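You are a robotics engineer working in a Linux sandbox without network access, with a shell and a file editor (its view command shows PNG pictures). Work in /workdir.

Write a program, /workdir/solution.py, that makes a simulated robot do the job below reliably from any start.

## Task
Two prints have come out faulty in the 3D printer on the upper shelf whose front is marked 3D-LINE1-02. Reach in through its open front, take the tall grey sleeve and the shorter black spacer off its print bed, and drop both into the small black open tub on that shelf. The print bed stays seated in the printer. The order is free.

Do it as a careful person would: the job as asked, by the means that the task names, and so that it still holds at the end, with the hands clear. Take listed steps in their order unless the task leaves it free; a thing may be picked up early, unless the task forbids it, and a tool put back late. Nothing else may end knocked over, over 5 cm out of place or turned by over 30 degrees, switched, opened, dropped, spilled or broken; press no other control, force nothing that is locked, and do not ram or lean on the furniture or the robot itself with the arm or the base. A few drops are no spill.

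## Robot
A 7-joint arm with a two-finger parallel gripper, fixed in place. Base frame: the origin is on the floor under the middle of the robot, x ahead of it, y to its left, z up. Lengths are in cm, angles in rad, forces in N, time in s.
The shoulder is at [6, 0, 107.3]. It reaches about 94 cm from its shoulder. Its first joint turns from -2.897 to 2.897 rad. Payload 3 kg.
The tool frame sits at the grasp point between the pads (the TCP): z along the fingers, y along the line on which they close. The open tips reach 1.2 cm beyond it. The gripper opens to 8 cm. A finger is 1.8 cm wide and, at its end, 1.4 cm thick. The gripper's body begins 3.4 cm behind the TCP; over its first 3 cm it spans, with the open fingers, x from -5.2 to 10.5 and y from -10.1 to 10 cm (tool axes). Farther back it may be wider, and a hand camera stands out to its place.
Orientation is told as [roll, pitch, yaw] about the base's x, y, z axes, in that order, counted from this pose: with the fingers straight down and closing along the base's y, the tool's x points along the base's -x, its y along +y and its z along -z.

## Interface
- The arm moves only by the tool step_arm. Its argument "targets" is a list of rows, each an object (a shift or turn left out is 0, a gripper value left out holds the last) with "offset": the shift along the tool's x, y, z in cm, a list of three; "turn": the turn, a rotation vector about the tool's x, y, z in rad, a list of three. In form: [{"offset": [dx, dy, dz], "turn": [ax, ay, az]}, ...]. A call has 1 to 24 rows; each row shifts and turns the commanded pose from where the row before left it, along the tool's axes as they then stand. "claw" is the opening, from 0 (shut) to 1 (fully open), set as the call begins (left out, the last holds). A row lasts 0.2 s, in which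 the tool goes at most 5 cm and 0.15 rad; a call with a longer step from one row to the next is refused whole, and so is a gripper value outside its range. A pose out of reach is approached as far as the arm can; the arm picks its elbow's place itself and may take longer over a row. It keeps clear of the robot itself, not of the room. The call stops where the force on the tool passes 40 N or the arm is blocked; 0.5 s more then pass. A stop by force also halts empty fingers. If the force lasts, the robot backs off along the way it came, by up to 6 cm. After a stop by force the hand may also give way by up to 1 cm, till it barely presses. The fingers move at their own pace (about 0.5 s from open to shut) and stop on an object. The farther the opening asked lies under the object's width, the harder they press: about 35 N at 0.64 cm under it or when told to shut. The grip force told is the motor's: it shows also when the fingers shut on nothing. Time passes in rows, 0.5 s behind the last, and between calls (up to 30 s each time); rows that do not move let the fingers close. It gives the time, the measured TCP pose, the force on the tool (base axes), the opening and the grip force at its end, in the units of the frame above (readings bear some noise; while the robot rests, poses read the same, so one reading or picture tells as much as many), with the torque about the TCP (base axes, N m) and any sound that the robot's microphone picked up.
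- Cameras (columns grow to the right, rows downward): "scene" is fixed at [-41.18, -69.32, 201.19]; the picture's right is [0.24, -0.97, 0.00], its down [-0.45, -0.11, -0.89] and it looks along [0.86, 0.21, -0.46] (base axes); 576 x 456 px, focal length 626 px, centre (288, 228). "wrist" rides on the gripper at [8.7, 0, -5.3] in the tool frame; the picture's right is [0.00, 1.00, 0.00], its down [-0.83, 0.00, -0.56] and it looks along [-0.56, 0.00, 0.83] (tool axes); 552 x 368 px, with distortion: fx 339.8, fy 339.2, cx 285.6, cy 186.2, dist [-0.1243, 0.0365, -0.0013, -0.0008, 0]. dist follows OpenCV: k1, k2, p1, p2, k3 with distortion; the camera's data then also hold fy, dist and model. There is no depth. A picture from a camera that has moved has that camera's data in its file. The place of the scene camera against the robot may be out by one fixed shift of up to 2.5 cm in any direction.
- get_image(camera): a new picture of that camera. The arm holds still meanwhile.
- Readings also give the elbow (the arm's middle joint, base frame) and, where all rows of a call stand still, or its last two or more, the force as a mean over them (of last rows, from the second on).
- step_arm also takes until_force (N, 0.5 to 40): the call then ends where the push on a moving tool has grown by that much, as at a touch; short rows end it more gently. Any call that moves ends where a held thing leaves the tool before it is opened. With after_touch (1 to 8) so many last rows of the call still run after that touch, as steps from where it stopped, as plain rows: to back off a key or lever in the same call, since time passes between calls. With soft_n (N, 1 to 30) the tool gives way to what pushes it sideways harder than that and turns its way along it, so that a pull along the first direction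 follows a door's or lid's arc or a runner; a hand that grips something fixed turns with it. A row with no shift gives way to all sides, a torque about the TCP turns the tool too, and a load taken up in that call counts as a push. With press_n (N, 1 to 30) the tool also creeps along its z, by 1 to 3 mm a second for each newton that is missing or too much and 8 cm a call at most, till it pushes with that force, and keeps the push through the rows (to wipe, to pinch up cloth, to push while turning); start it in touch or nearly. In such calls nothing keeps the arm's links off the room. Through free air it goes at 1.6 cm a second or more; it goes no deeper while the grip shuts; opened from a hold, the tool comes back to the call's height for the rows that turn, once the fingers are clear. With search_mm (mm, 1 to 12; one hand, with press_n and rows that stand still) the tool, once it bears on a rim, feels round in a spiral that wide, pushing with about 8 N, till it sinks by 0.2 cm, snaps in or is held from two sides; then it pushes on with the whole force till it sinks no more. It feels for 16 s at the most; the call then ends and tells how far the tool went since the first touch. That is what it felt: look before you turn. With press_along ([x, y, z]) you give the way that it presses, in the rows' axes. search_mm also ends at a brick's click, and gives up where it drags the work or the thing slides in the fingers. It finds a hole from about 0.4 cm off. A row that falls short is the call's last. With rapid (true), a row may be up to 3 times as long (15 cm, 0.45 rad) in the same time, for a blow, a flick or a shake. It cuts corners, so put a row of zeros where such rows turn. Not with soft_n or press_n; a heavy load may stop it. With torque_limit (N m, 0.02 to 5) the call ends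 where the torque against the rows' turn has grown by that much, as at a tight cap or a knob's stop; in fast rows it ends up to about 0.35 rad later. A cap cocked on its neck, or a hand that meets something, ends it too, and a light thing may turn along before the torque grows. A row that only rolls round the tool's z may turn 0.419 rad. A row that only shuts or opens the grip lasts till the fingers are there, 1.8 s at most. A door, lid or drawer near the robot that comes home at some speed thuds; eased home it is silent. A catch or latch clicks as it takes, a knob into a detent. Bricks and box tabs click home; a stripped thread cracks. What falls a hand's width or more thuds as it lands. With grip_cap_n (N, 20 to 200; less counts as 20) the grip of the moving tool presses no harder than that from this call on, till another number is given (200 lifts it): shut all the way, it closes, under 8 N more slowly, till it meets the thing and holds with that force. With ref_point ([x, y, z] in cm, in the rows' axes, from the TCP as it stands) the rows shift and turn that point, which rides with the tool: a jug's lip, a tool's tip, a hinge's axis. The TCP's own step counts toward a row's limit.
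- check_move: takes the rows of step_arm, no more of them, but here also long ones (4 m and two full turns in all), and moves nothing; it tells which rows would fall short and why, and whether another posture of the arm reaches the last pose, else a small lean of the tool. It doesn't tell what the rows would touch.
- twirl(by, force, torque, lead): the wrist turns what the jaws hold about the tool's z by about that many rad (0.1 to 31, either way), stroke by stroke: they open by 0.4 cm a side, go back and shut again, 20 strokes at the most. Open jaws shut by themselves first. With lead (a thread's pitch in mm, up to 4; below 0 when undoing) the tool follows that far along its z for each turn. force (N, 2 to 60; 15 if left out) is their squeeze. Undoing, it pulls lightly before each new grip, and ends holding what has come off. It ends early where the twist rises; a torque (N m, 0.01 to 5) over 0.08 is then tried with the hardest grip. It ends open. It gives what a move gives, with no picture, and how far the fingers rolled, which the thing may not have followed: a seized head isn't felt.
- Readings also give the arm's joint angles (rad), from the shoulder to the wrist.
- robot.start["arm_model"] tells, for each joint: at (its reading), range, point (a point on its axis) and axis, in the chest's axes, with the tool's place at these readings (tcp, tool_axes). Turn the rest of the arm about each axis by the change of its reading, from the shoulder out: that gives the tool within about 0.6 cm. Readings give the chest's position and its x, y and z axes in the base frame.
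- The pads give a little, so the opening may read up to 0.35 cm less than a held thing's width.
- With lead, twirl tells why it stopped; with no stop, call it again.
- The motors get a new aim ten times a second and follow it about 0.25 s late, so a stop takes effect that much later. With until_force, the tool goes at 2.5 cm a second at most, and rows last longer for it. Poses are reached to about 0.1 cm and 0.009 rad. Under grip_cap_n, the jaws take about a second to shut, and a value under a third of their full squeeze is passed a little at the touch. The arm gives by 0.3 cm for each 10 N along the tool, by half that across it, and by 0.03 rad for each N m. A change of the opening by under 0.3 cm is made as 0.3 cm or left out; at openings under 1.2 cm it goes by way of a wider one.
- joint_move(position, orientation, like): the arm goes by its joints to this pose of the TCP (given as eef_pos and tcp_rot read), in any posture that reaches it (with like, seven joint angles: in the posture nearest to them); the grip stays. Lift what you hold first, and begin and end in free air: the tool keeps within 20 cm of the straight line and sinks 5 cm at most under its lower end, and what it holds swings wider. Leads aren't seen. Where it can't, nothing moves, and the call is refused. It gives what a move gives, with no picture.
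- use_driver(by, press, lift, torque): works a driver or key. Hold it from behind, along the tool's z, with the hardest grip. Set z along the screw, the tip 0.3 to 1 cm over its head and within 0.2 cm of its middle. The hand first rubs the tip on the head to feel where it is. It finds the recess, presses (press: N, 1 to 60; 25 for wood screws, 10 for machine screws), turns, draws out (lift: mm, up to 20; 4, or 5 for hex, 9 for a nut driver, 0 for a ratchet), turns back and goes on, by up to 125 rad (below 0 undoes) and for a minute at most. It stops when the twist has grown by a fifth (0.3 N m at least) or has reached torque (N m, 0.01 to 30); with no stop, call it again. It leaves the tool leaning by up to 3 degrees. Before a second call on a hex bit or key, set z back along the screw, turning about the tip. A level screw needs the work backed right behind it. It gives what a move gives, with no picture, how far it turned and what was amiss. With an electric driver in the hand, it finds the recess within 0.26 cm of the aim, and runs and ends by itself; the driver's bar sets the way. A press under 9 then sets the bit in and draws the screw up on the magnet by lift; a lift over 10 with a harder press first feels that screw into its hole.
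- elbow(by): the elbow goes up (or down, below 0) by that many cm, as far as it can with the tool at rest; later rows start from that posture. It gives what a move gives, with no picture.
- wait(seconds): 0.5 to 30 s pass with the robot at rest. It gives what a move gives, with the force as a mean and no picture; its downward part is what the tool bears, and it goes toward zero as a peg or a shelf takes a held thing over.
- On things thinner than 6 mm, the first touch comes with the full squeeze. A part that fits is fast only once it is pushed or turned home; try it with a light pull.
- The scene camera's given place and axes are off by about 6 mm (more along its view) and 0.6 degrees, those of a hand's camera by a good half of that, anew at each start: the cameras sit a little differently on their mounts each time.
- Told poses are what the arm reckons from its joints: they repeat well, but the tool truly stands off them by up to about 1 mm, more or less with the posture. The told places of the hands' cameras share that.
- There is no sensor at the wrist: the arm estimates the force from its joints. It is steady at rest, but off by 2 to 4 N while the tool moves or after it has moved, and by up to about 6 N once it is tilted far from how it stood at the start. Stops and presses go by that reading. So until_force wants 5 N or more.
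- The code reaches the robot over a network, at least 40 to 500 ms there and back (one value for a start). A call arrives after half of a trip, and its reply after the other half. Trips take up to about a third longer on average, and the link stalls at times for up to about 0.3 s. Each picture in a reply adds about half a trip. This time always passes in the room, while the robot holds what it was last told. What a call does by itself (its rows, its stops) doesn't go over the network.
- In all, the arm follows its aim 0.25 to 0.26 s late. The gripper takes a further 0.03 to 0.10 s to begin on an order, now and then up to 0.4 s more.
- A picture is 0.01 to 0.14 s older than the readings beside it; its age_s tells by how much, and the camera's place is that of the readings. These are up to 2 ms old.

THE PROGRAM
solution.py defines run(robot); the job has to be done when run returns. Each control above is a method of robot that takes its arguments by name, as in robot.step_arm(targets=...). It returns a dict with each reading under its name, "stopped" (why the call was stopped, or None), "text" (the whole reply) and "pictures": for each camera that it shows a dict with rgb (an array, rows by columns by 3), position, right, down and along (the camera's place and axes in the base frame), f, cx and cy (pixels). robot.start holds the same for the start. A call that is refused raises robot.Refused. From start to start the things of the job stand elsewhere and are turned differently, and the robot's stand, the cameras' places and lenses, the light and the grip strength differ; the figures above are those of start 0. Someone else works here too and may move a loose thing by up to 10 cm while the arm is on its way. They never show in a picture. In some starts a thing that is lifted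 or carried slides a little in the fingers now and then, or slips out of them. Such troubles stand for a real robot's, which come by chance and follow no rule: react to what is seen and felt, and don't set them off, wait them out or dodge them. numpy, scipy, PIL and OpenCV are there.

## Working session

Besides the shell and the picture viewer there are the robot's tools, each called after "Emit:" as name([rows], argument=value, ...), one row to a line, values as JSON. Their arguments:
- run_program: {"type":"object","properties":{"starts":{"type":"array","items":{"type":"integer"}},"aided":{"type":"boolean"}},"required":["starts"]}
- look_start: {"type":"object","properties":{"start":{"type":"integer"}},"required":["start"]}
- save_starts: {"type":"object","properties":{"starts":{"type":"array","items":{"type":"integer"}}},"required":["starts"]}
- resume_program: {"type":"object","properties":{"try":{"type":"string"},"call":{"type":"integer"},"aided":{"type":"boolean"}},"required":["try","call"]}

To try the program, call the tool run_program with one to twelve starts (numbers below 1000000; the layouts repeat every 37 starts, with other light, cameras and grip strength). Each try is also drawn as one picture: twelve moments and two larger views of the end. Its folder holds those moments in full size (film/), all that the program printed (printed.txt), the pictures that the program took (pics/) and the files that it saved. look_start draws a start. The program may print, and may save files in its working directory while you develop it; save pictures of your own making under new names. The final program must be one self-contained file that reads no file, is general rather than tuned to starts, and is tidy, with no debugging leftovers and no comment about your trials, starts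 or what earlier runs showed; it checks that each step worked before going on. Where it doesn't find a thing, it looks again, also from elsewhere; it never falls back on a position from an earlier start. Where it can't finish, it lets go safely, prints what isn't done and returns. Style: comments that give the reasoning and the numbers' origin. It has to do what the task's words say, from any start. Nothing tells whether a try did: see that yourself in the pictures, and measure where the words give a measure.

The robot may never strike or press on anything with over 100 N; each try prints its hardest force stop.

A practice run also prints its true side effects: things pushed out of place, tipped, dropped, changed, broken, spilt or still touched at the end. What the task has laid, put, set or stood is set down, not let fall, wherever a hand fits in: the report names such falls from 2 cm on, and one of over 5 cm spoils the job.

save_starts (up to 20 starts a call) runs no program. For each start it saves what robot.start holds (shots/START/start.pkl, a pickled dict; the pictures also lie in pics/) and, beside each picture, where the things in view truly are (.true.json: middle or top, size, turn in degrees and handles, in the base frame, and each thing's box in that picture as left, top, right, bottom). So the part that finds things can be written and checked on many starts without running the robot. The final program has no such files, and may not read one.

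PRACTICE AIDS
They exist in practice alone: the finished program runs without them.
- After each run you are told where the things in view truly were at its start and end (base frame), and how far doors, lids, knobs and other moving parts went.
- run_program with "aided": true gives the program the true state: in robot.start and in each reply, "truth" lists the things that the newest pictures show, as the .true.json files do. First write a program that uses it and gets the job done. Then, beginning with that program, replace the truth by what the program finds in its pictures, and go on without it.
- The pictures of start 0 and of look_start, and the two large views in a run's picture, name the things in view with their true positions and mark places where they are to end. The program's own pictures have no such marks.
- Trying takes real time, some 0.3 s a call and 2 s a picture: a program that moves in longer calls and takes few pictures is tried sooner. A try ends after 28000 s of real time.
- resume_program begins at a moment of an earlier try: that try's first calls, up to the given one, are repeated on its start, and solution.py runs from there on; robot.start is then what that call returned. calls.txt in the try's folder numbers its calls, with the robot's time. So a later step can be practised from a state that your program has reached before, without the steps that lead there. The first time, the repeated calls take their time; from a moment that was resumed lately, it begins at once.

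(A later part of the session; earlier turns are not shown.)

```bash
cd /workdir && ls -la . src && cat mk0.sh && wc -l src/* && cat src/00_head.py src/10_arm.py
```

```text
.:
total 212
drwxr-xr-x  8 agent agent  4096 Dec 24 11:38 .
drwxr-xr-x 22 root  root   4096 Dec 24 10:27 ..
-rw-r--r--  1 agent agent  2996 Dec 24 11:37 cal.py
-rw-r--r--  1 agent agent 36085 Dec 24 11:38 core.py
-rw-r--r--  1 agent agent  1478 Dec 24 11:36 data.py
-rw-r--r--  1 agent agent  2851 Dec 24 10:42 dev.py
-rw-r--r--  1 agent agent  1835 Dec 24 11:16 dry.py
-rw-r--r--  1 agent agent  1833 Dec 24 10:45 exp2.py
-rw-r--r--  1 agent agent  1227 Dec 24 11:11 exp3.py
-rw-r--r--  1 agent agent   812 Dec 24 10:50 feas.py
-rw-r--r--  1 agent agent  1656 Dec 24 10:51 feas2.py
-rw-r--r--  1 agent agent  3740 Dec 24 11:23 job0.py
-rw-r--r--  1 agent agent  2981 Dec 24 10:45 kin.py
-rw-r--r--  1 agent agent  7452 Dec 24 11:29 log.pkl
-rw-r--r--  1 agent agent   545 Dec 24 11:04 logsheet.py
-rw-r--r--  1 agent agent   137 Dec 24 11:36 mk0.sh
-rw-r--r--  1 agent agent  2042 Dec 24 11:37 mounts.pkl
-rw-r--r--  1 agent agent  4058 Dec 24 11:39 p1.txt
-rw-r--r--  1 agent agent  3920 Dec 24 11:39 p2.txt
drwxr-xr-x  2 agent agent  4096 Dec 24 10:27 pics
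-rw-r--r--  1 agent agent  1738 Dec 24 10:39 plan1.py
-rw-r--r--  1 agent agent  1790 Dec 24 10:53 plan_test.py
drwxr-xr-x 37 agent agent  4096 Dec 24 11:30 runs
-rw-r--r--  1 agent agent   464 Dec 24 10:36 sheet.py
drwxr-xr-x 39 agent agent  4096 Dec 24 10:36 shots
-rw-r--r--  1 agent agent 39825 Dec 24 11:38 solution.py
drwxr-xr-x  2 agent agent  4096 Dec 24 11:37 src
drwxr-xr-x  3 agent agent  4096 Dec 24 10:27 start0
-rw-r--r--  1 agent agent   279 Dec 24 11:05 t1.py
-rw-r--r--  1 agent agent  1265 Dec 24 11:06 t2.py
-rw-r--r--  1 agent agent   309 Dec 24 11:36 t3.py
-rw-r--r--  1 agent agent   327 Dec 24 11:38 t4.py
-rw-r--r--  1 agent agent   547 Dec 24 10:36 tab.py
drwxr-xr-x  2 agent agent  4096 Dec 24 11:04 view
-rw-r--r--  1 agent agent   705 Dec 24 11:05 why.py

src:
total 56
drwxr-xr-x 2 agent agent  4096 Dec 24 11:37 .
drwxr-xr-x 8 agent agent  4096 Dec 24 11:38 ..
-rw-r--r-- 1 agent agent   179 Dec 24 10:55 00_head.py
-rw-r--r-- 1 agent agent 12137 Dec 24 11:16 10_arm.py
-rw-r--r-- 1 agent agent  9542 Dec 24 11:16 20_move.py
-rw-r--r-- 1 agent agent  6835 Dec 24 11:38 30_see.py
-rw-r--r-- 1 agent agent  2858 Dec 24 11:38 32_printer.py
-rw-r--r-- 1 agent agent  4534 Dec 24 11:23 40_plan.py
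cat src/00_head.py src/10_arm.py src/20_move.py src/30_see.py src/3[1-9]*.py src/40_plan.py > core.py; cat core.py job0.py > solution.py
    8 src/00_head.py
  241 src/10_arm.py
  189 src/20_move.py
  128 src/30_see.py
   58 src/32_printer.py
  102 src/40_plan.py
  726 total
from collections import namedtuple

import cv2
import numpy as np
from scipy import ndimage
from scipy.optimize import least_squares
from scipy.spatial.transform import Rotation

# ---------------------------------------------------------------------------------------------
# Poses (4 x 4 matrices, cm)
# ---------------------------------------------------------------------------------------------

UP = np.array([0.0, 0.0, 1.0])
FINGERS_DOWN = np.diag([-1.0, 1.0, -1.0])  # the tool's axes where tcp_rot reads zero


def pose(position=(0, 0, 0), axes=np.eye(3)):
    matrix = np.zeros(np.broadcast_shapes(np.shape(position)[:-1], axes.shape[:-2]) + (4, 4))
    matrix[..., :3, :3], matrix[..., :3, 3], matrix[..., 3, 3] = axes, position, 1
    return matrix


def turned(axis, degrees):
    return Rotation.from_euler(axis, degrees, degrees=True).as_matrix()


def moved(matrix, shift):
    return pose(matrix[..., :3, 3] + shift, matrix[..., :3, :3])


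def place(matrix, points):
    points = np.asarray(points, float)
    shift = matrix[..., None, :3, 3] if points.ndim > 1 else matrix[..., :3, 3]
    return points @ matrix[..., :3, :3].swapaxes(-1, -2) + shift


def hand(position, yaw, pitch, roll=0.0):
    """Tool poses with the camera on top: yaw turns left, pitch dips the fingers (degrees)."""
    level = np.array([[0.0, 0.0, 1.0], [0.0, -1.0, 0.0], [1.0, 0.0, 0.0]])
    angles = np.stack(np.broadcast_arrays(yaw, pitch, roll), -1)
    return pose(position, turned("ZYX", angles) @ level)


def between(a, b, count):
    """So many poses on the straight way from a to b, b included; a and b may be arrays."""
    a, b = np.broadcast_arrays(a, b)
    share = np.arange(1, count + 1)[:, None] / count
    rest = (a[..., :3, :3].swapaxes(-1, -2) @ b[..., :3, :3]).reshape(-1, 3, 3)
    twists = share * Rotation.from_matrix(rest).as_rotvec()[:, None]
    turns = Rotation.from_rotvec(twists.reshape(-1, 3)).as_matrix()
    a, b = a[..., None, :, :], b[..., None, :, :]
    return pose(a[..., :3, 3] + share * (b - a)[..., :3, 3],
                a[..., :3, :3] @ turns.reshape(a.shape[:-3] + (count, 3, 3)))


def apart(a, b):
    """Distance (cm) and angle (rad) between two poses."""
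    return (np.linalg.norm(b[:3, 3] - a[:3, 3]),
            Rotation.from_matrix(a[:3, :3].T @ b[:3, :3]).magnitude())


def chain(stops, counts):
    """Paths along straight lines through the stops, with so many poses on each leg."""
    stops = np.broadcast_arrays(*stops)
    return np.concatenate([between(*leg) for leg in zip(stops, stops[1:], counts)], -3)


def line(stops, step=2.0):
    """One path through the stops, in steps of at most that many cm and 0.04 rad for each cm."""
    legs = [apart(a, b) for a, b in zip(stops, stops[1:])]
    return chain(stops, [int(max(way, angle / 0.04) / step) + 1 for way, angle in legs])


def evolve(merit, mean, spread, rounds=8, size=120):
    """Cross-entropy search: the parameters with the highest merit, and that merit."""
    random = np.random.default_rng(0)
    mean, spread = np.array(mean, float), np.diag(np.square(spread, dtype=float))
    best = mean
    for _ in range(rounds):
        trials = random.multivariate_normal(mean, spread, size, method="eigh")
        trials[0], trials[1] = best, mean
        merits = merit(trials)
        elite = trials[np.argsort(-merits)[:size // 8]]
        spread = 0.5 * spread + 0.5 * (elite - mean).T @ (elite - mean) / len(elite)
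        best, mean = elite[0], elite.mean(0)
    return best, merits.max()


# ---------------------------------------------------------------------------------------------
# The arm: a Franka Panda. Nothing keeps it off the room, so every move is played through first.
# ---------------------------------------------------------------------------------------------

SHOULDER = (6.0, 0.0, 107.3)
# The maker's link table (a, alpha, d), and how this robot's readings map to its joint angles.
LINKS = [(0, 0, 0), (0, -90, 0), (0, 90, 31.6), (8.25, 90, 0), (-8.25, -90, 38.4), (0, 90, 0),
         (8.8, 90, 0)]
JOINT_SIGN = np.array([1, 1, 1, -1, 1, -1, 1.0])
JOINT_ZERO = np.array([0, 0, 0, 0, 0, np.pi, np.pi / 4])
FLANGE_TO_TOOL = pose((0, 0, 20.7), turned("z", 135))
ELBOW, TOOL = 3, 7  # places in the list of frames: seven links, then the tool
MOST_STRETCHED = 0.6  # the elbow is straight at 0.47 rad, where rows can't be followed

# Balls that cover the links: frame, centre, radius, and the gap that each is to keep. The
# elbow's place is foreseen less well than the hand's, so it keeps the widest gap.
ARM_BALLS = [(frame, *ball, gap) for frame, gap, balls in [
    (1, 3.5, [(0, 0, 7.5, 6), (0, -12, 0, 6), (0, -17, 0, 6)]),
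    (2, 3.5, [(0, 0, -9, 6), (8.25, 7, 0, 5.6), (8.25, 2, 0, 5.7), (4, 3, -3, 5.7)]),
    (3, 3.5, [(0, 0, 2, 5.7), (0, 0, 7.2, 5.6), (-8.25, 8, 0, 6), (-4, 3, 3, 5.7)]),
    (4, 3.0, [(0, 0, -22, 5.8), (0, 4.5, -18, 4.5), (0, 7.5, -14, 3.7)]),
    (4, 2.0, [(0, 8.5, -10, 3.7), (0, 9, -6, 3.9), (0, 3.5, 0, 5.3), (0, 8.3, 0, 5.2)]),
    (5, 1.5, [(0, 0, 1.5, 5.3), (4.4, 1, 1, 5)]),
    (5, 0.8, [(8.8, 5.2, 0, 4.2), (8.8, 1.5, 0, 4.8), (8.8, -2.5, 0, 4.8)]),
    (TOOL, 1.0, [(0, 0, -12.8, 4.7), (2, -6, -12.4, 2.8), (-2, -6, -12.4, 2.8)]),
] for ball in balls]
# The gripper's body as the data sheet gives it (y to 10.1, x from -5.2), and the camera.
ARM_BALLS += [(TOOL, 0, y, z, radius, 0.7) for y in (-7.2, -4.8, -2.4, 0, 2.4, 4.8, 7.2)
              for z, radius in ((-5.3, 2.3), (-7.9, 3.0))]
ARM_BALLS += [(TOOL, side * x, y, z, 1.0, 0.7) for side in (-1, 1) for y in (-9.2, 9.2)
              for x, z in ((1.0, -4.3), (1.2, -6), (1.4, -7.7), (1.5, -9.2))]
ARM_BALLS += [(TOOL, -3.2, 0, -5.4, 2.15, 0.3), (TOOL, 8.9, 0, -6, 2.4, 1.0),
              (TOOL, 5.3, 0, -7.8, 1.8, 1.0)]


def body_balls(opening):
    """All balls of the robot at this opening of the jaws."""
    fingers = [(TOOL, 0, side * (opening / 2 + out), z, radius, 0.1) for side in (-1, 1)
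               for out, z, radius in ((0.7, 0.3, 1.1), (1.0, -1.3, 1.2), (1.4, -2.7, 1.3))]
    return np.array(ARM_BALLS + fingers, float)


def link_frames(joints):
    """Frames of the links and the tool in the base frame, for any array of postures."""
    angles = np.asarray(joints) * JOINT_SIGN + JOINT_ZERO
    frames, frame = [], pose(SHOULDER)
    for k, (a, alpha, d) in enumerate(LINKS):
        spin = np.zeros(angles.shape[:-1] + (4, 4))
        spin[..., 0, 0] = spin[..., 1, 1] = np.cos(angles[..., k])
        spin[..., 1, 0] = np.sin(angles[..., k])
        spin[..., 0, 1] = -spin[..., 1, 0]
        spin[..., 2, 2] = spin[..., 3, 3] = 1
        spin[..., 2, 3] = d
        frame = frame @ pose((a, 0, 0), turned("x", alpha)) @ spin
        frames.append(frame)
    return np.stack(frames + [frame @ FLANGE_TO_TOOL], axis=-3)


def pose_error(frames, goal):
    """Jacobian and the way from the tool to the goal; 30 cm weigh as much as one radian."""
    tool = frames[..., TOOL, :, :]
    axes = frames[..., :TOOL, :3, 2] * JOINT_SIGN[:, None]
    levers = tool[..., None, :3, 3] - frames[..., :TOOL, :3, 3]
    jacobian = np.concatenate([np.cross(axes, levers) / 30, axes], -1).swapaxes(-1, -2)
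    twist = 0.5 * np.cross(tool[..., :3, :3], goal[..., :3, :3], axis=-2).sum(-1)
    return jacobian, np.concatenate([(goal[..., :3, 3] - tool[..., :3, 3]) / 30, twist], -1)


def replay(joints, paths):
    """Postures along each of the tool's paths, and by how much (cm) each pose is missed.

    step_arm takes the least joint motion for each row, which is what the pseudo-inverse gives.
    """
    joints = np.array(np.broadcast_to(joints, (len(paths), 7)))
    postures, misses = [], []
    frames = link_frames(joints)
    for goal in paths.swapaxes(0, 1):
        for share in (0.5, 1.0, 1.0):
            jacobian, error = pose_error(frames, goal)
            square = jacobian @ jacobian.swapaxes(1, 2) + 1e-3 * np.eye(6)
            change = (jacobian.swapaxes(1, 2) @ np.linalg.solve(square, error[..., None]))[..., 0]
            joints = joints + np.clip(share * change, -0.3, 0.3)
            frames = link_frames(joints)
        postures.append(joints)
        misses.append(30 * np.linalg.norm(pose_error(frames, goal)[1], axis=-1))
    return np.stack(postures, 1), np.stack(misses, 1)


def swing_elbow(joints, rise):
    """Postures while the elbow rises by that many cm (or sinks) and the tool rests."""
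    postures, first = [joints], link_frames(joints)
    for _ in range(30):
        frames = link_frames(joints)
        jacobian, error = pose_error(frames, first[TOOL])
        idle = np.linalg.svd(jacobian)[2][-1]  # the joint motion that doesn't move the tool
        slope = (link_frames(joints + 0.01 * idle) - frames)[ELBOW, 2, 3] / 0.01
        rest = rise - (frames - first)[ELBOW, 2, 3]
        if abs(slope) < 1 or abs(rest) < 0.1:
            break
        joints = joints + idle * np.clip(rest / slope, -0.1, 0.1) + np.linalg.pinv(jacobian) @ error
        postures.append(joints)
    return np.array(postures)


def box(u, v, z):
    """An upright box as (pose, half sizes), from its three ranges."""
    ranges = np.array([u, v, z], float)
    return pose(ranges.mean(1)), np.ptp(ranges, axis=1) / 2


def plank(v, a, b, depth):
    """A box whose front edge runs from a to b, both (u, z), and which reaches depth behind it."""
    (u0, z0), (u1, z1) = a, b
    axes = turned("y", np.degrees(np.arctan2(u1 - u0, z1 - z0)))
    centre = np.array([(u0 + u1) / 2, np.mean(v), (z0 + z1) / 2]) + axes[:, 0] * depth / 2
    return pose(centre, axes), np.array([depth, np.ptp(v), np.hypot(u1 - u0, z1 - z0)]) / 2


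def gaps(points, boxes):
    """Distance from each point to the nearest of the boxes; below zero inside of one."""
    nearest = np.full(points.shape[:-1], np.inf)
    for frame, half in boxes:
        out = np.abs((points - frame[:3, 3]) @ frame[:3, :3]) - half
        x, y, z = np.moveaxis(out, -1, 0)
        outside = np.sqrt(np.maximum(x, 0) ** 2 + np.maximum(y, 0) ** 2 + np.maximum(z, 0) ** 2)
        nearest = np.minimum(nearest, outside + np.minimum(np.maximum(np.maximum(x, y), z), 0))
    return nearest


# The robot's own mast with its head, in the base frame.
MAST = [box((-20.5, -14.5), (14.5, 20.5), (70, 165)), box((-24, -7), (10.5, 25), (154, 167))]

# ---------------------------------------------------------------------------------------------
# The furniture in the printer's frame: the origin is on the floor under the middle of the bed,
# u points into the printer, v to the left, z up. Sizes are measured with the hand camera.
# ---------------------------------------------------------------------------------------------

SHELF_Z, DECK_Z, BED_Z, ROOF_Z = 138.9, 144.8, 148.5, 175.5
FRONT_U, SIDE_V = -16.5, 29.2

FURNITURE = [
    box((-27, 40), (-49.3, 250), (130.5, SHELF_Z)),          # shelf with its front beam
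    box((-27, 40), (-49.3, 250), (0, 92)),                   # what stands on the shelf below
    box((-26.5, -21.3), (-49.3, -42.5), (0, 250)),           # the rack's upright
    box((-33, -26), (-50, -46), (125, 135)),                 # hook on it
    box((-22, 40), (-47, -44), (138, 143.5)),                # level brace
    plank((-47.2, -44.2), (-22.2, 141), (12.4, 190), 2.6),   # slanted brace
    box((-300, 40), (-90, -50), (0, 250)),                   # lamp, wall and the next rack
    box((-97, -74), (41, 62), (0, 100)),                     # post in the aisle
    box((-19, 30), (42, 70), (SHELF_Z, 175)),                # dry box
    box((-21, -18), (35, 38), (SHELF_Z, 143)),               # spare part on the shelf
    box((FRONT_U, 16.5), (-SIDE_V, SIDE_V), (SHELF_Z, DECK_Z)),
    box((-17.4, -16), (22.5, 25), (140, 143.5)),             # power switch
    box((-8, 8), (-17.5, 17.5), (DECK_Z, BED_Z)),
    box((-9.8, 9), (-13, 13), (DECK_Z, 148)),                # the bed's carrier
    box((-1.2, 1.2), (-19, 19), (DECK_Z, 148.4)),
    box((8.5, 16.5), (-SIDE_V, SIDE_V), (DECK_Z, ROOF_Z)),   # back wall with the bed's lift
    box((FRONT_U, 16.5), (-SIDE_V, SIDE_V), (168.3, ROOF_Z)),
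    box((-5, 8), (15, 27), (163.5, 168)),                    # parked print head
] + [plank(v, *edge) for v in ((-SIDE_V, -27.9), (27.9, SIDE_V))  # side walls: slant and foot
     for edge in (((-3, 149.7), (2, 168.5), 12), ((-11, DECK_Z), (-3, 149.7), 5))]
```

```bash
cd /workdir && cat src/20_move.py src/40_plan.py
```

```text
class Trouble(Exception):
    """A step did not work out; the text tells what was seen or felt."""


def shortfall(slack, room):
    return np.square(np.maximum(room - slack, 0)).sum(-1)


class Arm:
    """Moves the robot, with all poses given in the printer's frame."""

    def __init__(self, robot):
        self.robot = robot
        self.reading = robot.start
        self.limits = np.array(robot.start["arm_model"]["range"], float)
        self.limits[ELBOW, 0] = MOST_STRETCHED
        self.printer = np.eye(4)  # the printer's frame in the base frame
        self.opening = 8.0        # of the jaws, cm
        self.load = []            # balls (x, y, z, radius) round what the jaws hold
        self.things = []          # boxes round the loose things

    @property
    def joints(self):
        return np.array(self.reading["joint angles"], float)

    @property
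    def tool_in_base(self):
        axes = Rotation.from_euler("xyz", self.reading["tcp_rot"]).as_matrix() @ FINGERS_DOWN
        return pose(self.reading["eef_pos"], axes)

    @property
    def tool(self):
        return np.linalg.inv(self.printer) @ self.tool_in_base

    def bearing(self, point):
        """Direction from the shoulder to a point, in degrees."""
        u, v = np.subtract(point[:2], place(np.linalg.inv(self.printer), SHOULDER)[:2])
        return np.degrees(np.arctan2(v, u))

    def balls(self):
        held = np.array([(TOOL, *ball, 0.1) for ball in self.load], float).reshape(-1, 6)
        return np.vstack([body_balls(self.opening), held])

    def slack(self, postures):
        """Room to spare (cm) in these postures; a joint near its stop counts as lack of room."""
        balls, frames = self.balls(), link_frames(postures)
        centres = np.concatenate([place(frames[..., k, :, :], balls[balls[:, 0] == k, 1:4])
                                  for k in range(TOOL + 1)], -2)
        found = np.minimum(gaps(centres, MAST), gaps(place(np.linalg.inv(self.printer), centres),
                                                     FURNITURE + self.things))
        to_stop = np.minimum(postures - self.limits[:, 0], self.limits[:, 1] - postures).min(-1)
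        return np.minimum((found - balls[:, 4] - balls[:, 5]).min(-1), 25 * (to_stop - 0.04))

    def foresee(self, paths, joints=None):
        """Room to spare at each pose of each path, and the postures along them."""
        postures, misses = replay(self.joints if joints is None else joints, self.printer @ paths)
        return np.minimum(self.slack(postures), 8 - 30 * misses), postures

    def command(self, **order):
        self.reading = self.robot.step_arm(**order)

    def follow(self, stops, step=2.0, guard=None):
        """Go straight through the stops. With a guard (N), go slowly and halt at such a push."""
        path = line([self.tool, *stops], step)
        for first in range(0, len(path), 24):
            poses = np.concatenate([self.tool[None], path[first:first + 24]])
            rows = [{"offset": change[:3, 3].tolist(),
                     "turn": Rotation.from_matrix(change[:3, :3]).as_rotvec().tolist()}
                    for change in np.linalg.inv(poses[:-1]) @ poses[1:]]
            self.command(targets=rows, **({"until_force": guard} if guard else {}))
            way, angle = apart(self.tool, poses[-1])
            if self.reading["stopped"] or way > 0.8 or angle > 0.05:
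                raise Trouble(f"the move ended early ({self.reading['stopped'] or 'fell short'})")

    def set_jaws(self, opening):
        """Open or shut the jaws; the still rows outlast their half second and the order's delay."""
        self.command(targets=[{}] * 4, claw=opening / 8)
        self.opening = max(opening, self.reading["grip_width"])

    def choose(self, stops, value, wishes, spread, room):
        """The best of a family of moves, as its stops and their least room to spare.

        stops(trials) gives the poses that the moves pass, value(trials) what they are worth
        apart from their room. How the first stop is reached is left to route().
        """
        def slack(trials):
            poses = stops(trials)
            counts = [5] + [3] * (len(poses) - 1)
            return self.foresee(chain([self.tool, *poses], counts))[0][:, 4:]

        def merit(trials):
            spare = slack(trials)
            return value(trials) - shortfall(spare, room) - 30 * shortfall(spare, 0)

        best = max((evolve(merit, wish, spread, size=96) for wish in wishes),
                   key=lambda result: result[1])[0][None]
        return [stop[0] for stop in stops(best)], slack(best).min()

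    def route(self, stops, joints, room):
        """Two more stops that lead to the first of the given ones, and the least room on the way.

        They lie on the straight line if that leaves the room (cm) to spare, else they are shifted
        and turned till it does. Near its ends a way can't have more room than the ends have.
        """
        start, goal = self.tool, stops[0]
        thirds = between(start, goal, 3)[:2]
        way, angle = apart(start, goal)
        counts = [int(np.clip(max(way / 4.5, angle / 0.25), 1, 9)) + 1] * 3 + [3] * (len(stops) - 1)

        def vias(changes):
            changes = changes.reshape(-1, 2, 6).swapaxes(0, 1)
            return [pose(third[:3, 3] + change[:, :3],
                         Rotation.from_rotvec(change[:, 3:] / 25).as_matrix() @ third[:3, :3])
                    for third, change in zip(thirds, changes)]

        def slack(changes):
            return self.foresee(chain([start, *vias(changes), *stops], counts), joints)[0]

        def merit(changes):
            spare = slack(changes)
            return (-shortfall(spare, wanted) - 10 * shortfall(spare, np.minimum(wanted, 0))
                    - 0.004 * np.square(changes).sum(1))

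        best, steps = np.zeros((1, 12)), 3 * counts[0]
        straight, share = slack(best)[0], np.arange(1, steps + 1) / steps
        wanted = np.clip(straight, 0, room)
        wanted[:steps] = np.minimum(room, np.minimum(
            self.slack(joints) + 0.25 * way * share, wanted[steps - 1] + 0.25 * way * (1 - share)))
        if (wanted - straight).max() > 0.2:
            best = evolve(merit, best[0], np.full(12, 2.5))[0][None]
        return [via[0] for via in vias(best)], (slack(best) - np.minimum(wanted, 0)).min()

    def go(self, stops, room=1.5, step=2.0):
        """Go to the first stop, in a posture from which the others can follow.

        If no way is clear from the present posture, the elbow is raised or lowered first.
        """
        for rise in (0, 3, -3, 7, -7):
            swing = swing_elbow(self.joints, rise)
            if rise and self.slack(swing).min() < min(self.slack(self.joints), 0.5) - 0.2:
                continue
            vias, least = self.route(stops, swing[-1], room)
            if least > -0.3 and rise:
                self.reading = self.robot.elbow(by=rise)
                vias, least = self.route(stops, self.joints, room)
            if least > -0.3:
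                return self.follow(vias + stops[:1], step)
        raise Trouble("there is no clear way for the arm")

    def unfold(self):
        """Go from any posture to a pose that overlooks the printer, with the camera on top.

        The hand has to roll by half a turn, so the way is drawn in joint space: a straight line
        with three sine waves laid over each joint. The printer's place is known only to about
        4 cm so far, so that much room is sought. The way also decides where the elbow stays,
        so a round trip to the bed and the tub counts toward its merit.
        """
        start, to_printer = self.joints, np.linalg.inv(self.printer)
        share = np.arange(1, 25)[:, None] / 24
        waves = np.sin(np.pi * share * [1, 2, 3]) / [1, 2, 3]
        trip = [hand((-21, 4, 154), self.bearing((0, 4)) / 2, 25),
                hand((-8, 8, 153), self.bearing((0, 8)) / 2, 28),
                hand((-15, -20, 153), -40, 28), hand((-13, -35, 151), -55, 28)]

        def paths(trials):
            u, yaw, pitch = np.clip(trials[:, :3], (-34, -35, 8), (-25, 35, 25)).T
            goals = hand(np.c_[u, (u + 10) * np.tan(np.radians(yaw)), 153 + 0.3 * pitch], yaw, pitch)
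            # Elbow up, facing the goal, and the last joint half a turn round, as its range allows.
            ahead = place(self.printer @ goals, (0, 0, -12)) - SHOULDER
            ends = np.tile([0, -0.8, 0, 2.0, 0, 1.2, -3.0], (len(trials), 1))
            ends[:, 0] = np.arctan2(ahead[:, 1], ahead[:, 0])
            ends = replay(ends, between(link_frames(ends)[:, TOOL], self.printer @ goals, 10))[0]
            postures = start + share * (ends[:, -1:] - start) + waves @ trials[:, 3:].reshape(-1, 3, 7)
            return to_printer @ link_frames(postures)[:, :, TOOL]

        def merit(trials):
            way = paths(trials)
            slack, postures = self.foresee(np.hstack([way, chain([way[:, -1]] + trip, [2, 2, 4, 2])]))
            return -(shortfall(slack[:, :24], 4.5) + 10 * shortfall(slack, 1.0)
                     + 20 * np.square(np.diff(postures[:, :24], axis=1)).sum((1, 2)))

        best = evolve(merit, np.r_[-29, self.bearing((0, 0)) / 2, 15, np.zeros(21)],
                      np.r_[3, 12, 5, np.full(21, 0.35)], rounds=16, size=160)[0]
        way = paths(best[None])[0]
        if self.foresee(way[None])[0][0, 3:].min() < -1:
            raise Trouble("there is no clear way to the printer's front")
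        self.follow(way, step=3.0)


# ---------------------------------------------------------------------------------------------
# The loose things, and where the hand takes and leaves them
# ---------------------------------------------------------------------------------------------

# A print is a tube with a wider foot ring. Its frame is at its middle, z pointing to the top.
Kind = namedtuple("Kind", "name length radius foot_radius")
SLEEVE = Kind("grey sleeve", 6.4, 1.2, 1.5)
SPACER = Kind("black spacer", 4.0, 0.95, 1.25)

TUB_HALF = np.array([3.1, 4.5])  # outside, at the rim; the tub's frame is on the floor under it
TUB_WALL = 0.2
RIM_Z = 146.7
LIFT = 0.7
CAMERA_IN_TOOL = np.array([8.7, 0.0, -5.3])


def print_box(kind, frame):
    return frame, np.array([kind.foot_radius, kind.foot_radius, kind.length / 2])


def tub_boxes(tub):
    """The tub's four walls."""
    (x, y), z = TUB_HALF, (SHELF_Z, RIM_Z)
    walls = [box((side * x, side * (x - TUB_WALL)), (-y, y), z) for side in (-1, 1)]
    walls += [box((-x, x), (side * y, side * (y - TUB_WALL)), z) for side in (-1, 1)]
    return [(tub @ frame, half) for frame, half in walls]


def print_balls(kind, frame):
    """Balls inside a print's outline, along its axis."""
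    reach = kind.length / 2 - kind.radius
    centres = place(frame, np.linspace(-reach, reach, 4)[:, None] * UP)
    return [(*centre, kind.radius) for centre in centres]


def backed(tools, way):
    """The poses drawn back level, against the way that the fingers point."""
    ahead = tools[..., :3, 2] * (1, 1, 0)
    return moved(tools, -way * ahead / np.linalg.norm(ahead, axis=-1, keepdims=True))


def plan_view(arm, target, distance, yaw, pitch):
    """A pose near the wished one from which the hand camera sees the target over the fingers."""
    def stops(trials):
        distance, yaw, pitch, aside, below = trials.T
        # The camera's axis dips 34 degrees more than the fingers do.
        sight = hand((0, 0, 0), yaw + aside, pitch + 34 - below)[:, :3, 2]
        return [hand(target - distance[:, None] * sight, yaw, pitch) @ pose(-CAMERA_IN_TOOL)]

    wish, scale = np.array([distance, yaw, pitch, 0, 8]), np.array([4, 15, 8, 8, 5])
    return arm.choose(stops, lambda trials: -np.square((trials - wish) / scale).sum(1) / 2,
                      [wish], scale, room=2.0)[0]


def plan_grip(arm, kind, frame):
    """Stops that lead to the grip of a standing print, and their least room to spare.

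    The hand comes in level, as the roof leaves the camera only about 2 cm. A dip near 26 degrees
    keeps the gripper's body off the bed and the wrist under the roof.
    """
    spot = place(frame, (0, 0, 0.7 if kind is SLEEVE else 1.1))

    def stops(trials):
        grips = hand(spot, *trials.T)
        return [backed(moved(grips, LIFT * UP), 7), moved(grips, LIFT * UP), grips]

    wish, scale = np.array([arm.bearing(spot) / 2, 27]), np.array([15, 6])
    return arm.choose(stops, lambda trials: -np.square((trials - wish) / scale).sum(1) / 6,
                      [wish], scale, room=1.0)


def plan_release(arm, kind, held, tub, toward):
    """Stops that bring the held print into the tub's mouth, with the hand clear all round."""
    axis = place(held, np.array([-0.5, 0, 0.5])[:, None] * kind.length * UP)
    radii = np.array([kind.foot_radius, kind.radius, 0])
    end = np.sign(tub[:3, 1] @ toward)

    def stops(trials):
        tools = hand(trials[:, :3], *trials[:, 3:].T)
        lowest = place(tools, axis)[..., 2].min(-1)
        over = moved(tools, np.maximum(RIM_Z + 1.0 - lowest, 0.1)[:, None] * UP)
        return [backed(moved(over, 1.5 * UP), 6), over, tools]

    def margins(tools):
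        points = place(np.linalg.inv(tub) @ tools, axis)
        return ((TUB_HALF - TUB_WALL - np.abs(points[..., :2])).min(-1) - radii).min(-1), points

    def value(trials):
        margin, points = margins(stops(trials)[-1])
        lean = np.linalg.norm(points[:, 2, :2] - points[:, 0, :2], axis=1) / kind.length
        return 8 * (np.minimum(margin, 1.1) + 0.1 * margin - 0.1 * points[:, 0, 2] - 2 * lean ** 2
                    + 0.3 * end * points[:, 0, 1])

    wishes = [(*tub[:2, 3], RIM_Z + 3, yaw, 28, 0) for yaw in (-35, -65)]
    way, least = arm.choose(stops, value, wishes, (1, 1, 1, 12, 8, 8), room=0.8)
    margin, points = margins(way[-1])
    print("release", way[-1][:3, 3].round(1), 'least %.2f margin %.2f' % (least, margin), points[0].round(1))
    if least < -0.3 or margin < 0.5:
        raise Trouble("the hand can't get over the tub")
    return way
```

```bash
cd /workdir && cat src/30_see.py src/32_printer.py job0.py data.py t4.py
```

```text
# ---------------------------------------------------------------------------------------------
# Seeing: the known outlines of a thing are laid over a picture and moved till they meet its edges
# ---------------------------------------------------------------------------------------------

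def strokes(corners, spacing=1.0, closed=False):
    """Edge samples along a polygon. A sample is a pair of points close together on the edge."""
    corners = np.array(list(corners) + list(corners[:1] if closed else []), float)
    samples = []
    for a, b in zip(corners, corners[1:]):
        length = np.linalg.norm(b - a)
        count = max(int(length / spacing), 1)
        points = a + (np.arange(count)[:, None] + 0.5) / count * (b - a)
        samples.append(np.stack([points, points + 0.01 * (b - a) / length], 1))
    return np.concatenate(samples)


def ring(radius, z, count=16):
    angles = 2 * np.pi * np.arange(count)[:, None] / count + (0, 0.01)
    return np.stack([radius * np.cos(angles), radius * np.sin(angles), z + 0 * angles], -1)


def oblong(u, v, z, chamfer=0.0, spacing=1.0):
    """Edge samples of a level rectangle's sides, short of the corners by the chamfer."""
    sides = [[(end, v[0] + chamfer, z), (end, v[1] - chamfer, z)] for end in u]
    sides += [[(u[0] + chamfer, end, z), (u[1] - chamfer, end, z)] for end in v]
    return np.concatenate([strokes(side, spacing) for side in sides])


def laid(frames, samples):
    """Edge samples as they lie in each of the frames."""
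    points = place(frames, samples.reshape(-1, 3))
    return points.reshape(points.shape[:-2] + samples.shape)


def flat_pose(x, y, z, yaw):
    x, y, z, yaw = np.broadcast_arrays(x, y, z, yaw)
    return pose(np.stack([x, y, z], -1), Rotation.from_rotvec(np.radians(yaw)[..., None] * UP).as_matrix())


class Picture:
    """A picture with its camera's data and its edges. Pixels are complex: column + i * row."""

    def __init__(self, data):
        self.camera = pose(data["position"], np.array([data["right"], data["down"], data["along"]]).T)
        self.lens = (data["f"], data.get("fy", data["f"]), data["cx"], data["cy"])
        self.distortion = data.get("dist", (0, 0, 0, 0, 0))
        self.rgb = np.asarray(data["rgb"], np.float32)
        self.free = np.ones(self.rgb.shape[:2], np.float32)
        # The root lifts the dark tub; blue less red tells the grey sleeve from the beige bed.
        root = np.sqrt(cv2.GaussianBlur(self.rgb, (0, 0), 1.0) + 4)
        planes = np.stack([root.mean(2), root[..., 2] - root[..., 0]])
        down, right = np.gradient(planes, axis=(1, 2))
        # Squaring the gradient doubles its angle, so that both signs of contrast count alike.
        squares = np.square(right + 1j * down).sum(0)
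        self.edges = (squares / np.median(np.abs(squares))).astype(np.complex64)
        self.fields = {}

    def project(self, points):
        x, y, z = np.moveaxis((points - self.camera[:3, 3]) @ self.camera[:3, :3], -1, 0)
        x, y = x / np.maximum(z, 0.01), y / np.maximum(z, 0.01)
        k1, k2, p1, p2, k3 = self.distortion
        fx, fy, cx, cy = self.lens
        r2 = x * x + y * y
        radial = 1 + r2 * (k1 + r2 * (k2 + r2 * k3))
        return (cx + fx * (x * radial + 2 * p1 * x * y + p2 * (r2 + 2 * x * x))
                + 1j * (cy + fy * (y * radial + 2 * p2 * x * y + p1 * (r2 + 2 * y * y))))

    def trace(self, samples):
        """Pixels of edge samples and the unit normals of the edge there."""
        pixels = self.project(samples)
        tangents = pixels[..., 1] - pixels[..., 0]
        return pixels[..., 0], 1j * np.exp(1j * np.angle(tangents))

    def read(self, image, pixels):
        """Values of an image at the pixels, zero outside of it."""
        rows, columns = np.rint(pixels.imag), np.rint(pixels.real)
        inside = (rows >= 0) & (rows < image.shape[0]) & (columns >= 0) & (columns < image.shape[1])
        return inside * image[np.where(inside, rows, 0).astype(int), np.where(inside, columns, 0).astype(int)]

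    def support(self, samples, blur):
        """For each sample, from -1 to 1: is there an edge of its direction within blur pixels?"""
        if blur not in self.fields:
            field = self.free * self.edges / (np.abs(self.edges) + 8)
            self.fields[blur] = ndimage.gaussian_filter(field, blur) - ndimage.gaussian_filter(field, 3 * blur + 3)
        pixels, normals = self.trace(samples)
        return (self.read(self.fields[blur], pixels) * np.conj(normals) ** 2).real

    def meet(self, samples, reach):
        """The edge that each sample meets within reach (pixels): pixel, normal and strength."""
        pixels, normals = self.trace(samples)
        offsets = np.arange(-reach - 3, reach + 3.1, 0.25)
        across = pixels[:, None] + offsets * normals[:, None]
        edges = ndimage.map_coordinates(self.edges, [across.imag, across.real], order=1)
        # Smoothing by 1.5 pixels merges the two sides of a thin line into its middle.
        strength = ndimage.gaussian_filter1d((edges * np.conj(normals[:, None]) ** 2).real, 6)
        peaks = (strength == ndimage.maximum_filter1d(strength, 5)) & (np.abs(offsets) <= reach)
        strength = np.maximum(strength, 0) * peaks
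        best = np.argmax(np.log1p(strength) * np.exp(-0.5 * (offsets / reach) ** 2), 1)
        rows = np.arange(len(pixels))
        return across[rows, best], normals, strength[rows, best] * self.read(self.free, pixels)


def fit(pictures, outline, guess, spread, reaches):
    """Parameters that lay outline(parameters, picture) on the edges of all the pictures.

    The spread tells how far each may be from its guess. Also gives the share of the visible
    outline that ends up on an edge.
    """
    guess = found = np.array(guess, float)
    for reach in reaches:
        matches = [picture.meet(outline(found, picture), reach) for picture in pictures]
        # Grain alone gives edges of strength 1 or so; clear ones weigh fully.
        weights = np.concatenate([np.clip((strength - 1) / 6, 0, 1) for _, _, strength in matches])

        def misses(parameters):
            return np.concatenate([
                ((picture.project(outline(parameters, picture)[:, 0]) - pixels) / normals).real
                for picture, (pixels, normals, _) in zip(pictures, matches)])

        for _ in range(3):
            trust = np.sqrt(weights / (1 + (4 * misses(found) / reach) ** 2))
            found = least_squares(lambda x: np.r_[trust * misses(x) / 2, (x - guess) / spread],
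                                  found, method="lm", x_scale=spread).x
    visible = np.concatenate([picture.read(picture.free, pixels)
                              for picture, (pixels, _, _) in zip(pictures, matches)])
    return found, (weights * (np.abs(misses(found)) < 2)).sum() / max(visible.sum(), 20)


def mirrored(corners):
    return np.concatenate([strokes(np.multiply(corners, (1, side, 1))) for side in (-1, 1)])


# The printer's outlines: the bed, the display's lit field, the base's front and the side walls.
BODY_EDGES = np.concatenate([
    oblong((-8, 8), (-17.45, 17.45), BED_Z, chamfer=1.5),
    oblong((-15.35, -11.05), (-5.05, 5.05), 144.85, chamfer=0.2, spacing=0.5),
    mirrored([(FRONT_U, 0, 139.45), (FRONT_U, 27.7, 139.45)]),
    mirrored([(FRONT_U, 0, 144.65), (FRONT_U, 27.7, 144.65)]),
    mirrored([(-15, SIDE_V, 144.7), (-11, SIDE_V, 144.6), (-2.8, SIDE_V, 149.5), (2.3, SIDE_V, 168.5)])])
# The grid printed on the bed has 7 by 3 fields.
GRID_EDGES = np.concatenate(
    [strokes([(-4.6, v, BED_Z), (6.4, v, BED_Z)]) for v in np.linspace(-13.9, 13.9, 8)]
    + [strokes([(u, -13.9, BED_Z), (u, 13.9, BED_Z)]) for u in np.linspace(-4.6, 6.4, 4)])
# The roof with the round badge on its front.
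ROOF_EDGES = np.concatenate([
    oblong((FRONT_U, 16.5), (-SIDE_V, SIDE_V), ROOF_Z, chamfer=1.5),
    mirrored([(FRONT_U, 0, 168.5), (FRONT_U, 27.7, 168.5), (FRONT_U, 27.7, ROOF_Z)]),
    mirrored([(-15, SIDE_V, 168.5), (2, SIDE_V, 168.5)]),
    laid(pose((FRONT_U, 0, 172), turned("y", 90)), ring(2.0, 0))])


def grid(*axes):
    return np.stack(np.meshgrid(*axes, indexing="ij"), -1).reshape(-1, len(axes))


def best_of(trials, score, count=1, apart=0):
    """The trials with the highest scores, each differing from the others by more than apart."""
    scores = np.concatenate([score(trials[k:k + 2000]) for k in range(0, len(trials), 2000)])
    best = []
    for _ in range(count):
        best.append(trials[np.argmax(scores)])
        scores[(np.abs(trials - best[-1]) <= apart).all(1)] = -np.inf
    return best


def find_printer(picture):
    """The printer's frame as the scene camera sees it, and the share of its outline that fits."""
    edges = np.concatenate([BODY_EDGES, ROOF_EDGES])
    # Anywhere within the arm's reach, with its open front toward the robot.
    trials = grid(np.arange(-20, 111, 2.5), np.arange(-100, 101, 2.5), [0], np.arange(-40, 41, 4.0))
    offsets = trials[:, :2] - SHOULDER[:2]
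    trials[:, 3] += np.degrees(np.arctan2(offsets[:, 1], offsets[:, 0]))
    trials = trials[np.abs(np.linalg.norm(offsets, axis=1) - 67) < 33]

    def score(trials, blur=6):
        return picture.support(laid(flat_pose(*trials.T), edges[::4]), blur).mean(1)

    results = []
    for guess in best_of(trials, score, 5, (6, 6, 0, 10)):
        guess = evolve(lambda trials: score(trials, 3), guess, (2, 2, 2, 2), rounds=6)[0]
        results.append(fit([picture], lambda x, _: laid(flat_pose(*x), edges), guess, (3, 3, 3, 3), (6, 3)))
    (x, y, z, yaw), share = max(results, key=lambda result: result[1])
    print([round(r[1],2) for r in results],round(z,1),end=' ')
    return flat_pose(x, y, 0, yaw), share

import pickle
np.set_printoptions(suppress=True,precision=2,linewidth=200)
def run(robot):
    T=lambda r: r['truth'] if isinstance(r['truth'],list) else r['truth']['things']
    sl=[x for x in T(robot.start) if x['name']=='printed sleeve'][0]
    Rz=turned('z',sl['yaw']+90);W=pose(np.array([*sl['centre'][:2],0])-Rz@[-4.5,-1.4,0],Rz);inv=np.linalg.inv(W)
    arm=Arm(robot);arm.printer=W;log=[];K={};carry=[None,None]
    def note(r,tag=''):
        for x in T(r):
            p=place(inv,x['centre'])
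            if x['name']=='purge tub':k='tub';f=pose((p[0],p[1],0),turned('z',x['yaw']-sl['yaw']-90))
            elif x['name']=='printed sleeve':k=SLEEVE;f=pose(p)
            elif x['name']=='printed spacer' and p[1]<34:k=SPACER;f=pose(p)
            else:continue
            if k is carry[0]:
                if np.linalg.norm(place(np.linalg.inv(arm.tool),p)-carry[1][:3,3])>0.3:print('     held',tag,place(np.linalg.inv(arm.tool),p),'tilt',x['tilt'])
            elif k in K and tag not in('dropped','after') and np.linalg.norm(K[k][:3,3]-f[:3,3])>0.2: print('   MOVED',tag,x['name'],K[k][:3,3],'->',p,'tilt',x['tilt'],'t',arm.reading['clock'])
            K[k]=f
    note(robot.start)
    def look(tag,cam='wrist'):
        r=robot.get_image(camera=cam);note(r,tag)
        log.append(dict(tag=tag,cam=r['pictures'][cam],truth=T(r),W=W,reading={k:v for k,v in arm.reading.items() if k not in('pictures','truth')}));pickle.dump(log,open('log.pkl','wb'))
    left=[SPACER,SLEEVE]
    def world(skip=None): arm.things=tub_boxes(K['tub'])+[print_box(k,K[k]) for k in left if k is not skip]
    def same(a,b):return np.allclose(a,b,atol=0.3)
    TUB=np.array([-12,-37,145.])
    try:
        world();arm.unfold();look('survey')
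        arm.go(plan_view(arm,TUB,30,-40,20));look('tub1')
        arm.go(plan_view(arm,TUB,25,-50,30));look('tub2')
        arm.set_jaws(6);far=K['tub'][:3,1]*np.sign(K['tub'][:3,1]@(K['tub'][:3,3]-place(inv,SHOULDER)))
        for attempt in range(6):
            if not left:break
            world();arm.go(plan_view(arm,np.array([-3,1,148.5]),26,arm.bearing((0,0))/2,16));look('bed')
            plans=[]
            for kind in left:
                world(kind);way,least=plan_grip(arm,kind,K[kind]);plans.append((min(least,0.1),kind,way))
            least,kind,way=max(plans,key=lambda p:p[0]);was=K[kind]
            if least<-0.3:raise Trouble('no grip')
            world();arm.go(way[:1]);look('ready')
            if not same(was,K[kind]):continue
            world(kind);arm.follow([between(way[0],way[1],2)[0]],1.0,12);look('half')
            if same(was,K[kind]):arm.follow(way[1:],1.0,12);look('at')
            if not same(was,K[kind]):arm.follow([way[0]],1.0,12);continue
            arm.set_jaws(0);w=arm.reading['grip_width']
            held=np.linalg.inv(arm.tool)@K[kind];left.remove(kind);carry[:]=kind,held
            arm.follow([way[1]],0.5,15);look('lifted')
            arm.load=print_balls(kind,held)
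            world();way=plan_release(arm,kind,held,K['tub'],far if left else -far)
            arm.go(way);look('pre')
            arm.follow(way[1:],1.0,12);look('rel')
            carry[0]=None;arm.set_jaws(w+1.5);arm.load=[];look('dropped')
            arm.follow(way[1::-1],1.0,12);arm.set_jaws(6);look('after')
        arm.go(plan_view(arm,K['tub'][:3,3]+[0,0,143],23,-50,38));look('tub3')
        print('in tub',[place(np.linalg.inv(K['tub']),K[k][:3,3]).round(1).tolist() for k in(SPACER,SLEEVE)])
    except Trouble as e:
        print('TROUBLE',e,arm.reading['text'].split('chest axes')[-1][60:].replace('\n',' | '),arm.reading['clock'],arm.reading['grip_width'],arm.tool[:3,3]);carry[0]=None
        robot.wait(seconds=2);look('trouble');look('trouble','scene')
import glob,pickle,json,numpy as np,cv2,dev,os
from core import *
def truthW(things):
    o,a=dev.frame_from_truth(things);return pose(o,dev.rz(a))
def scenes():
    out=[]
    for s in range(37):
        d,t=dev.load(s);out.append((s,d['pictures']['scene'],truthW(t)))
    for f in sorted(glob.glob('runs/0[1-9][1-9]_start*/log.pkl')):
        d=os.path.dirname(f);c=json.load(open(d+'/pics/000_scene.json'));c['rgb']=cv2.imread(d+'/pics/000_scene.png')[:,:,::-1]
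        out.append((int(d.split('start')[1]),c,pickle.load(open(f,'rb'))[0]['W']))
    return out
def logs(pat='runs/01[12]_start*/log.pkl'):
    for f in sorted(glob.glob(pat)):
        yield int(f.split('start')[1].split('/')[0]),pickle.load(open(f,'rb'))
def things(e):
    W=e['W'];inv=np.linalg.inv(W);K={};yaw=np.degrees(np.arctan2(W[1,0],W[0,0]))
    for x in e['truth']:
        p=place(inv,x['centre'])
        if x['name']=='purge tub':K['tub']=(p,(x['yaw']-yaw+90)%180-90)
        elif x['name']=='printed sleeve':K['sleeve']=(p,x['tilt'])
        elif x['name']=='printed spacer' and p[1]<34:K['spacer']=(p,x['tilt'])
    return K
def draw(pic,samples,z=2,g=.55,col=(0,0,255),im=None):
    if im is None: im=cv2.resize((255*(pic.rgb/255)**g).astype(np.uint8)[:,:,::-1],None,fx=z,fy=z,interpolation=cv2.INTER_CUBIC)
    for p in pic.project(samples.reshape(-1,2,3)[:,0]):
        if abs(p)<2000: cv2.circle(im,(int(((p.real+.5)*z-.5)*8),int(((p.imag+.5)*z-.5)*8)),8,col,-1,cv2.LINE_AA,3)
    return im
from data import *
import time,sys
np.set_printoptions(suppress=True,precision=1,linewidth=200)
for s,c,W in scenes()[int(sys.argv[1])::2]:
    t=time.time();p=Picture(c);F,sh=find_printer(p);D=np.linalg.inv(W)@F
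    print(s,D[:2,3],'%.1f share %.2f  %.1fs'%(np.degrees(np.arctan2(D[1,0],D[0,0])),sh,time.time()-t),flush=True)
```

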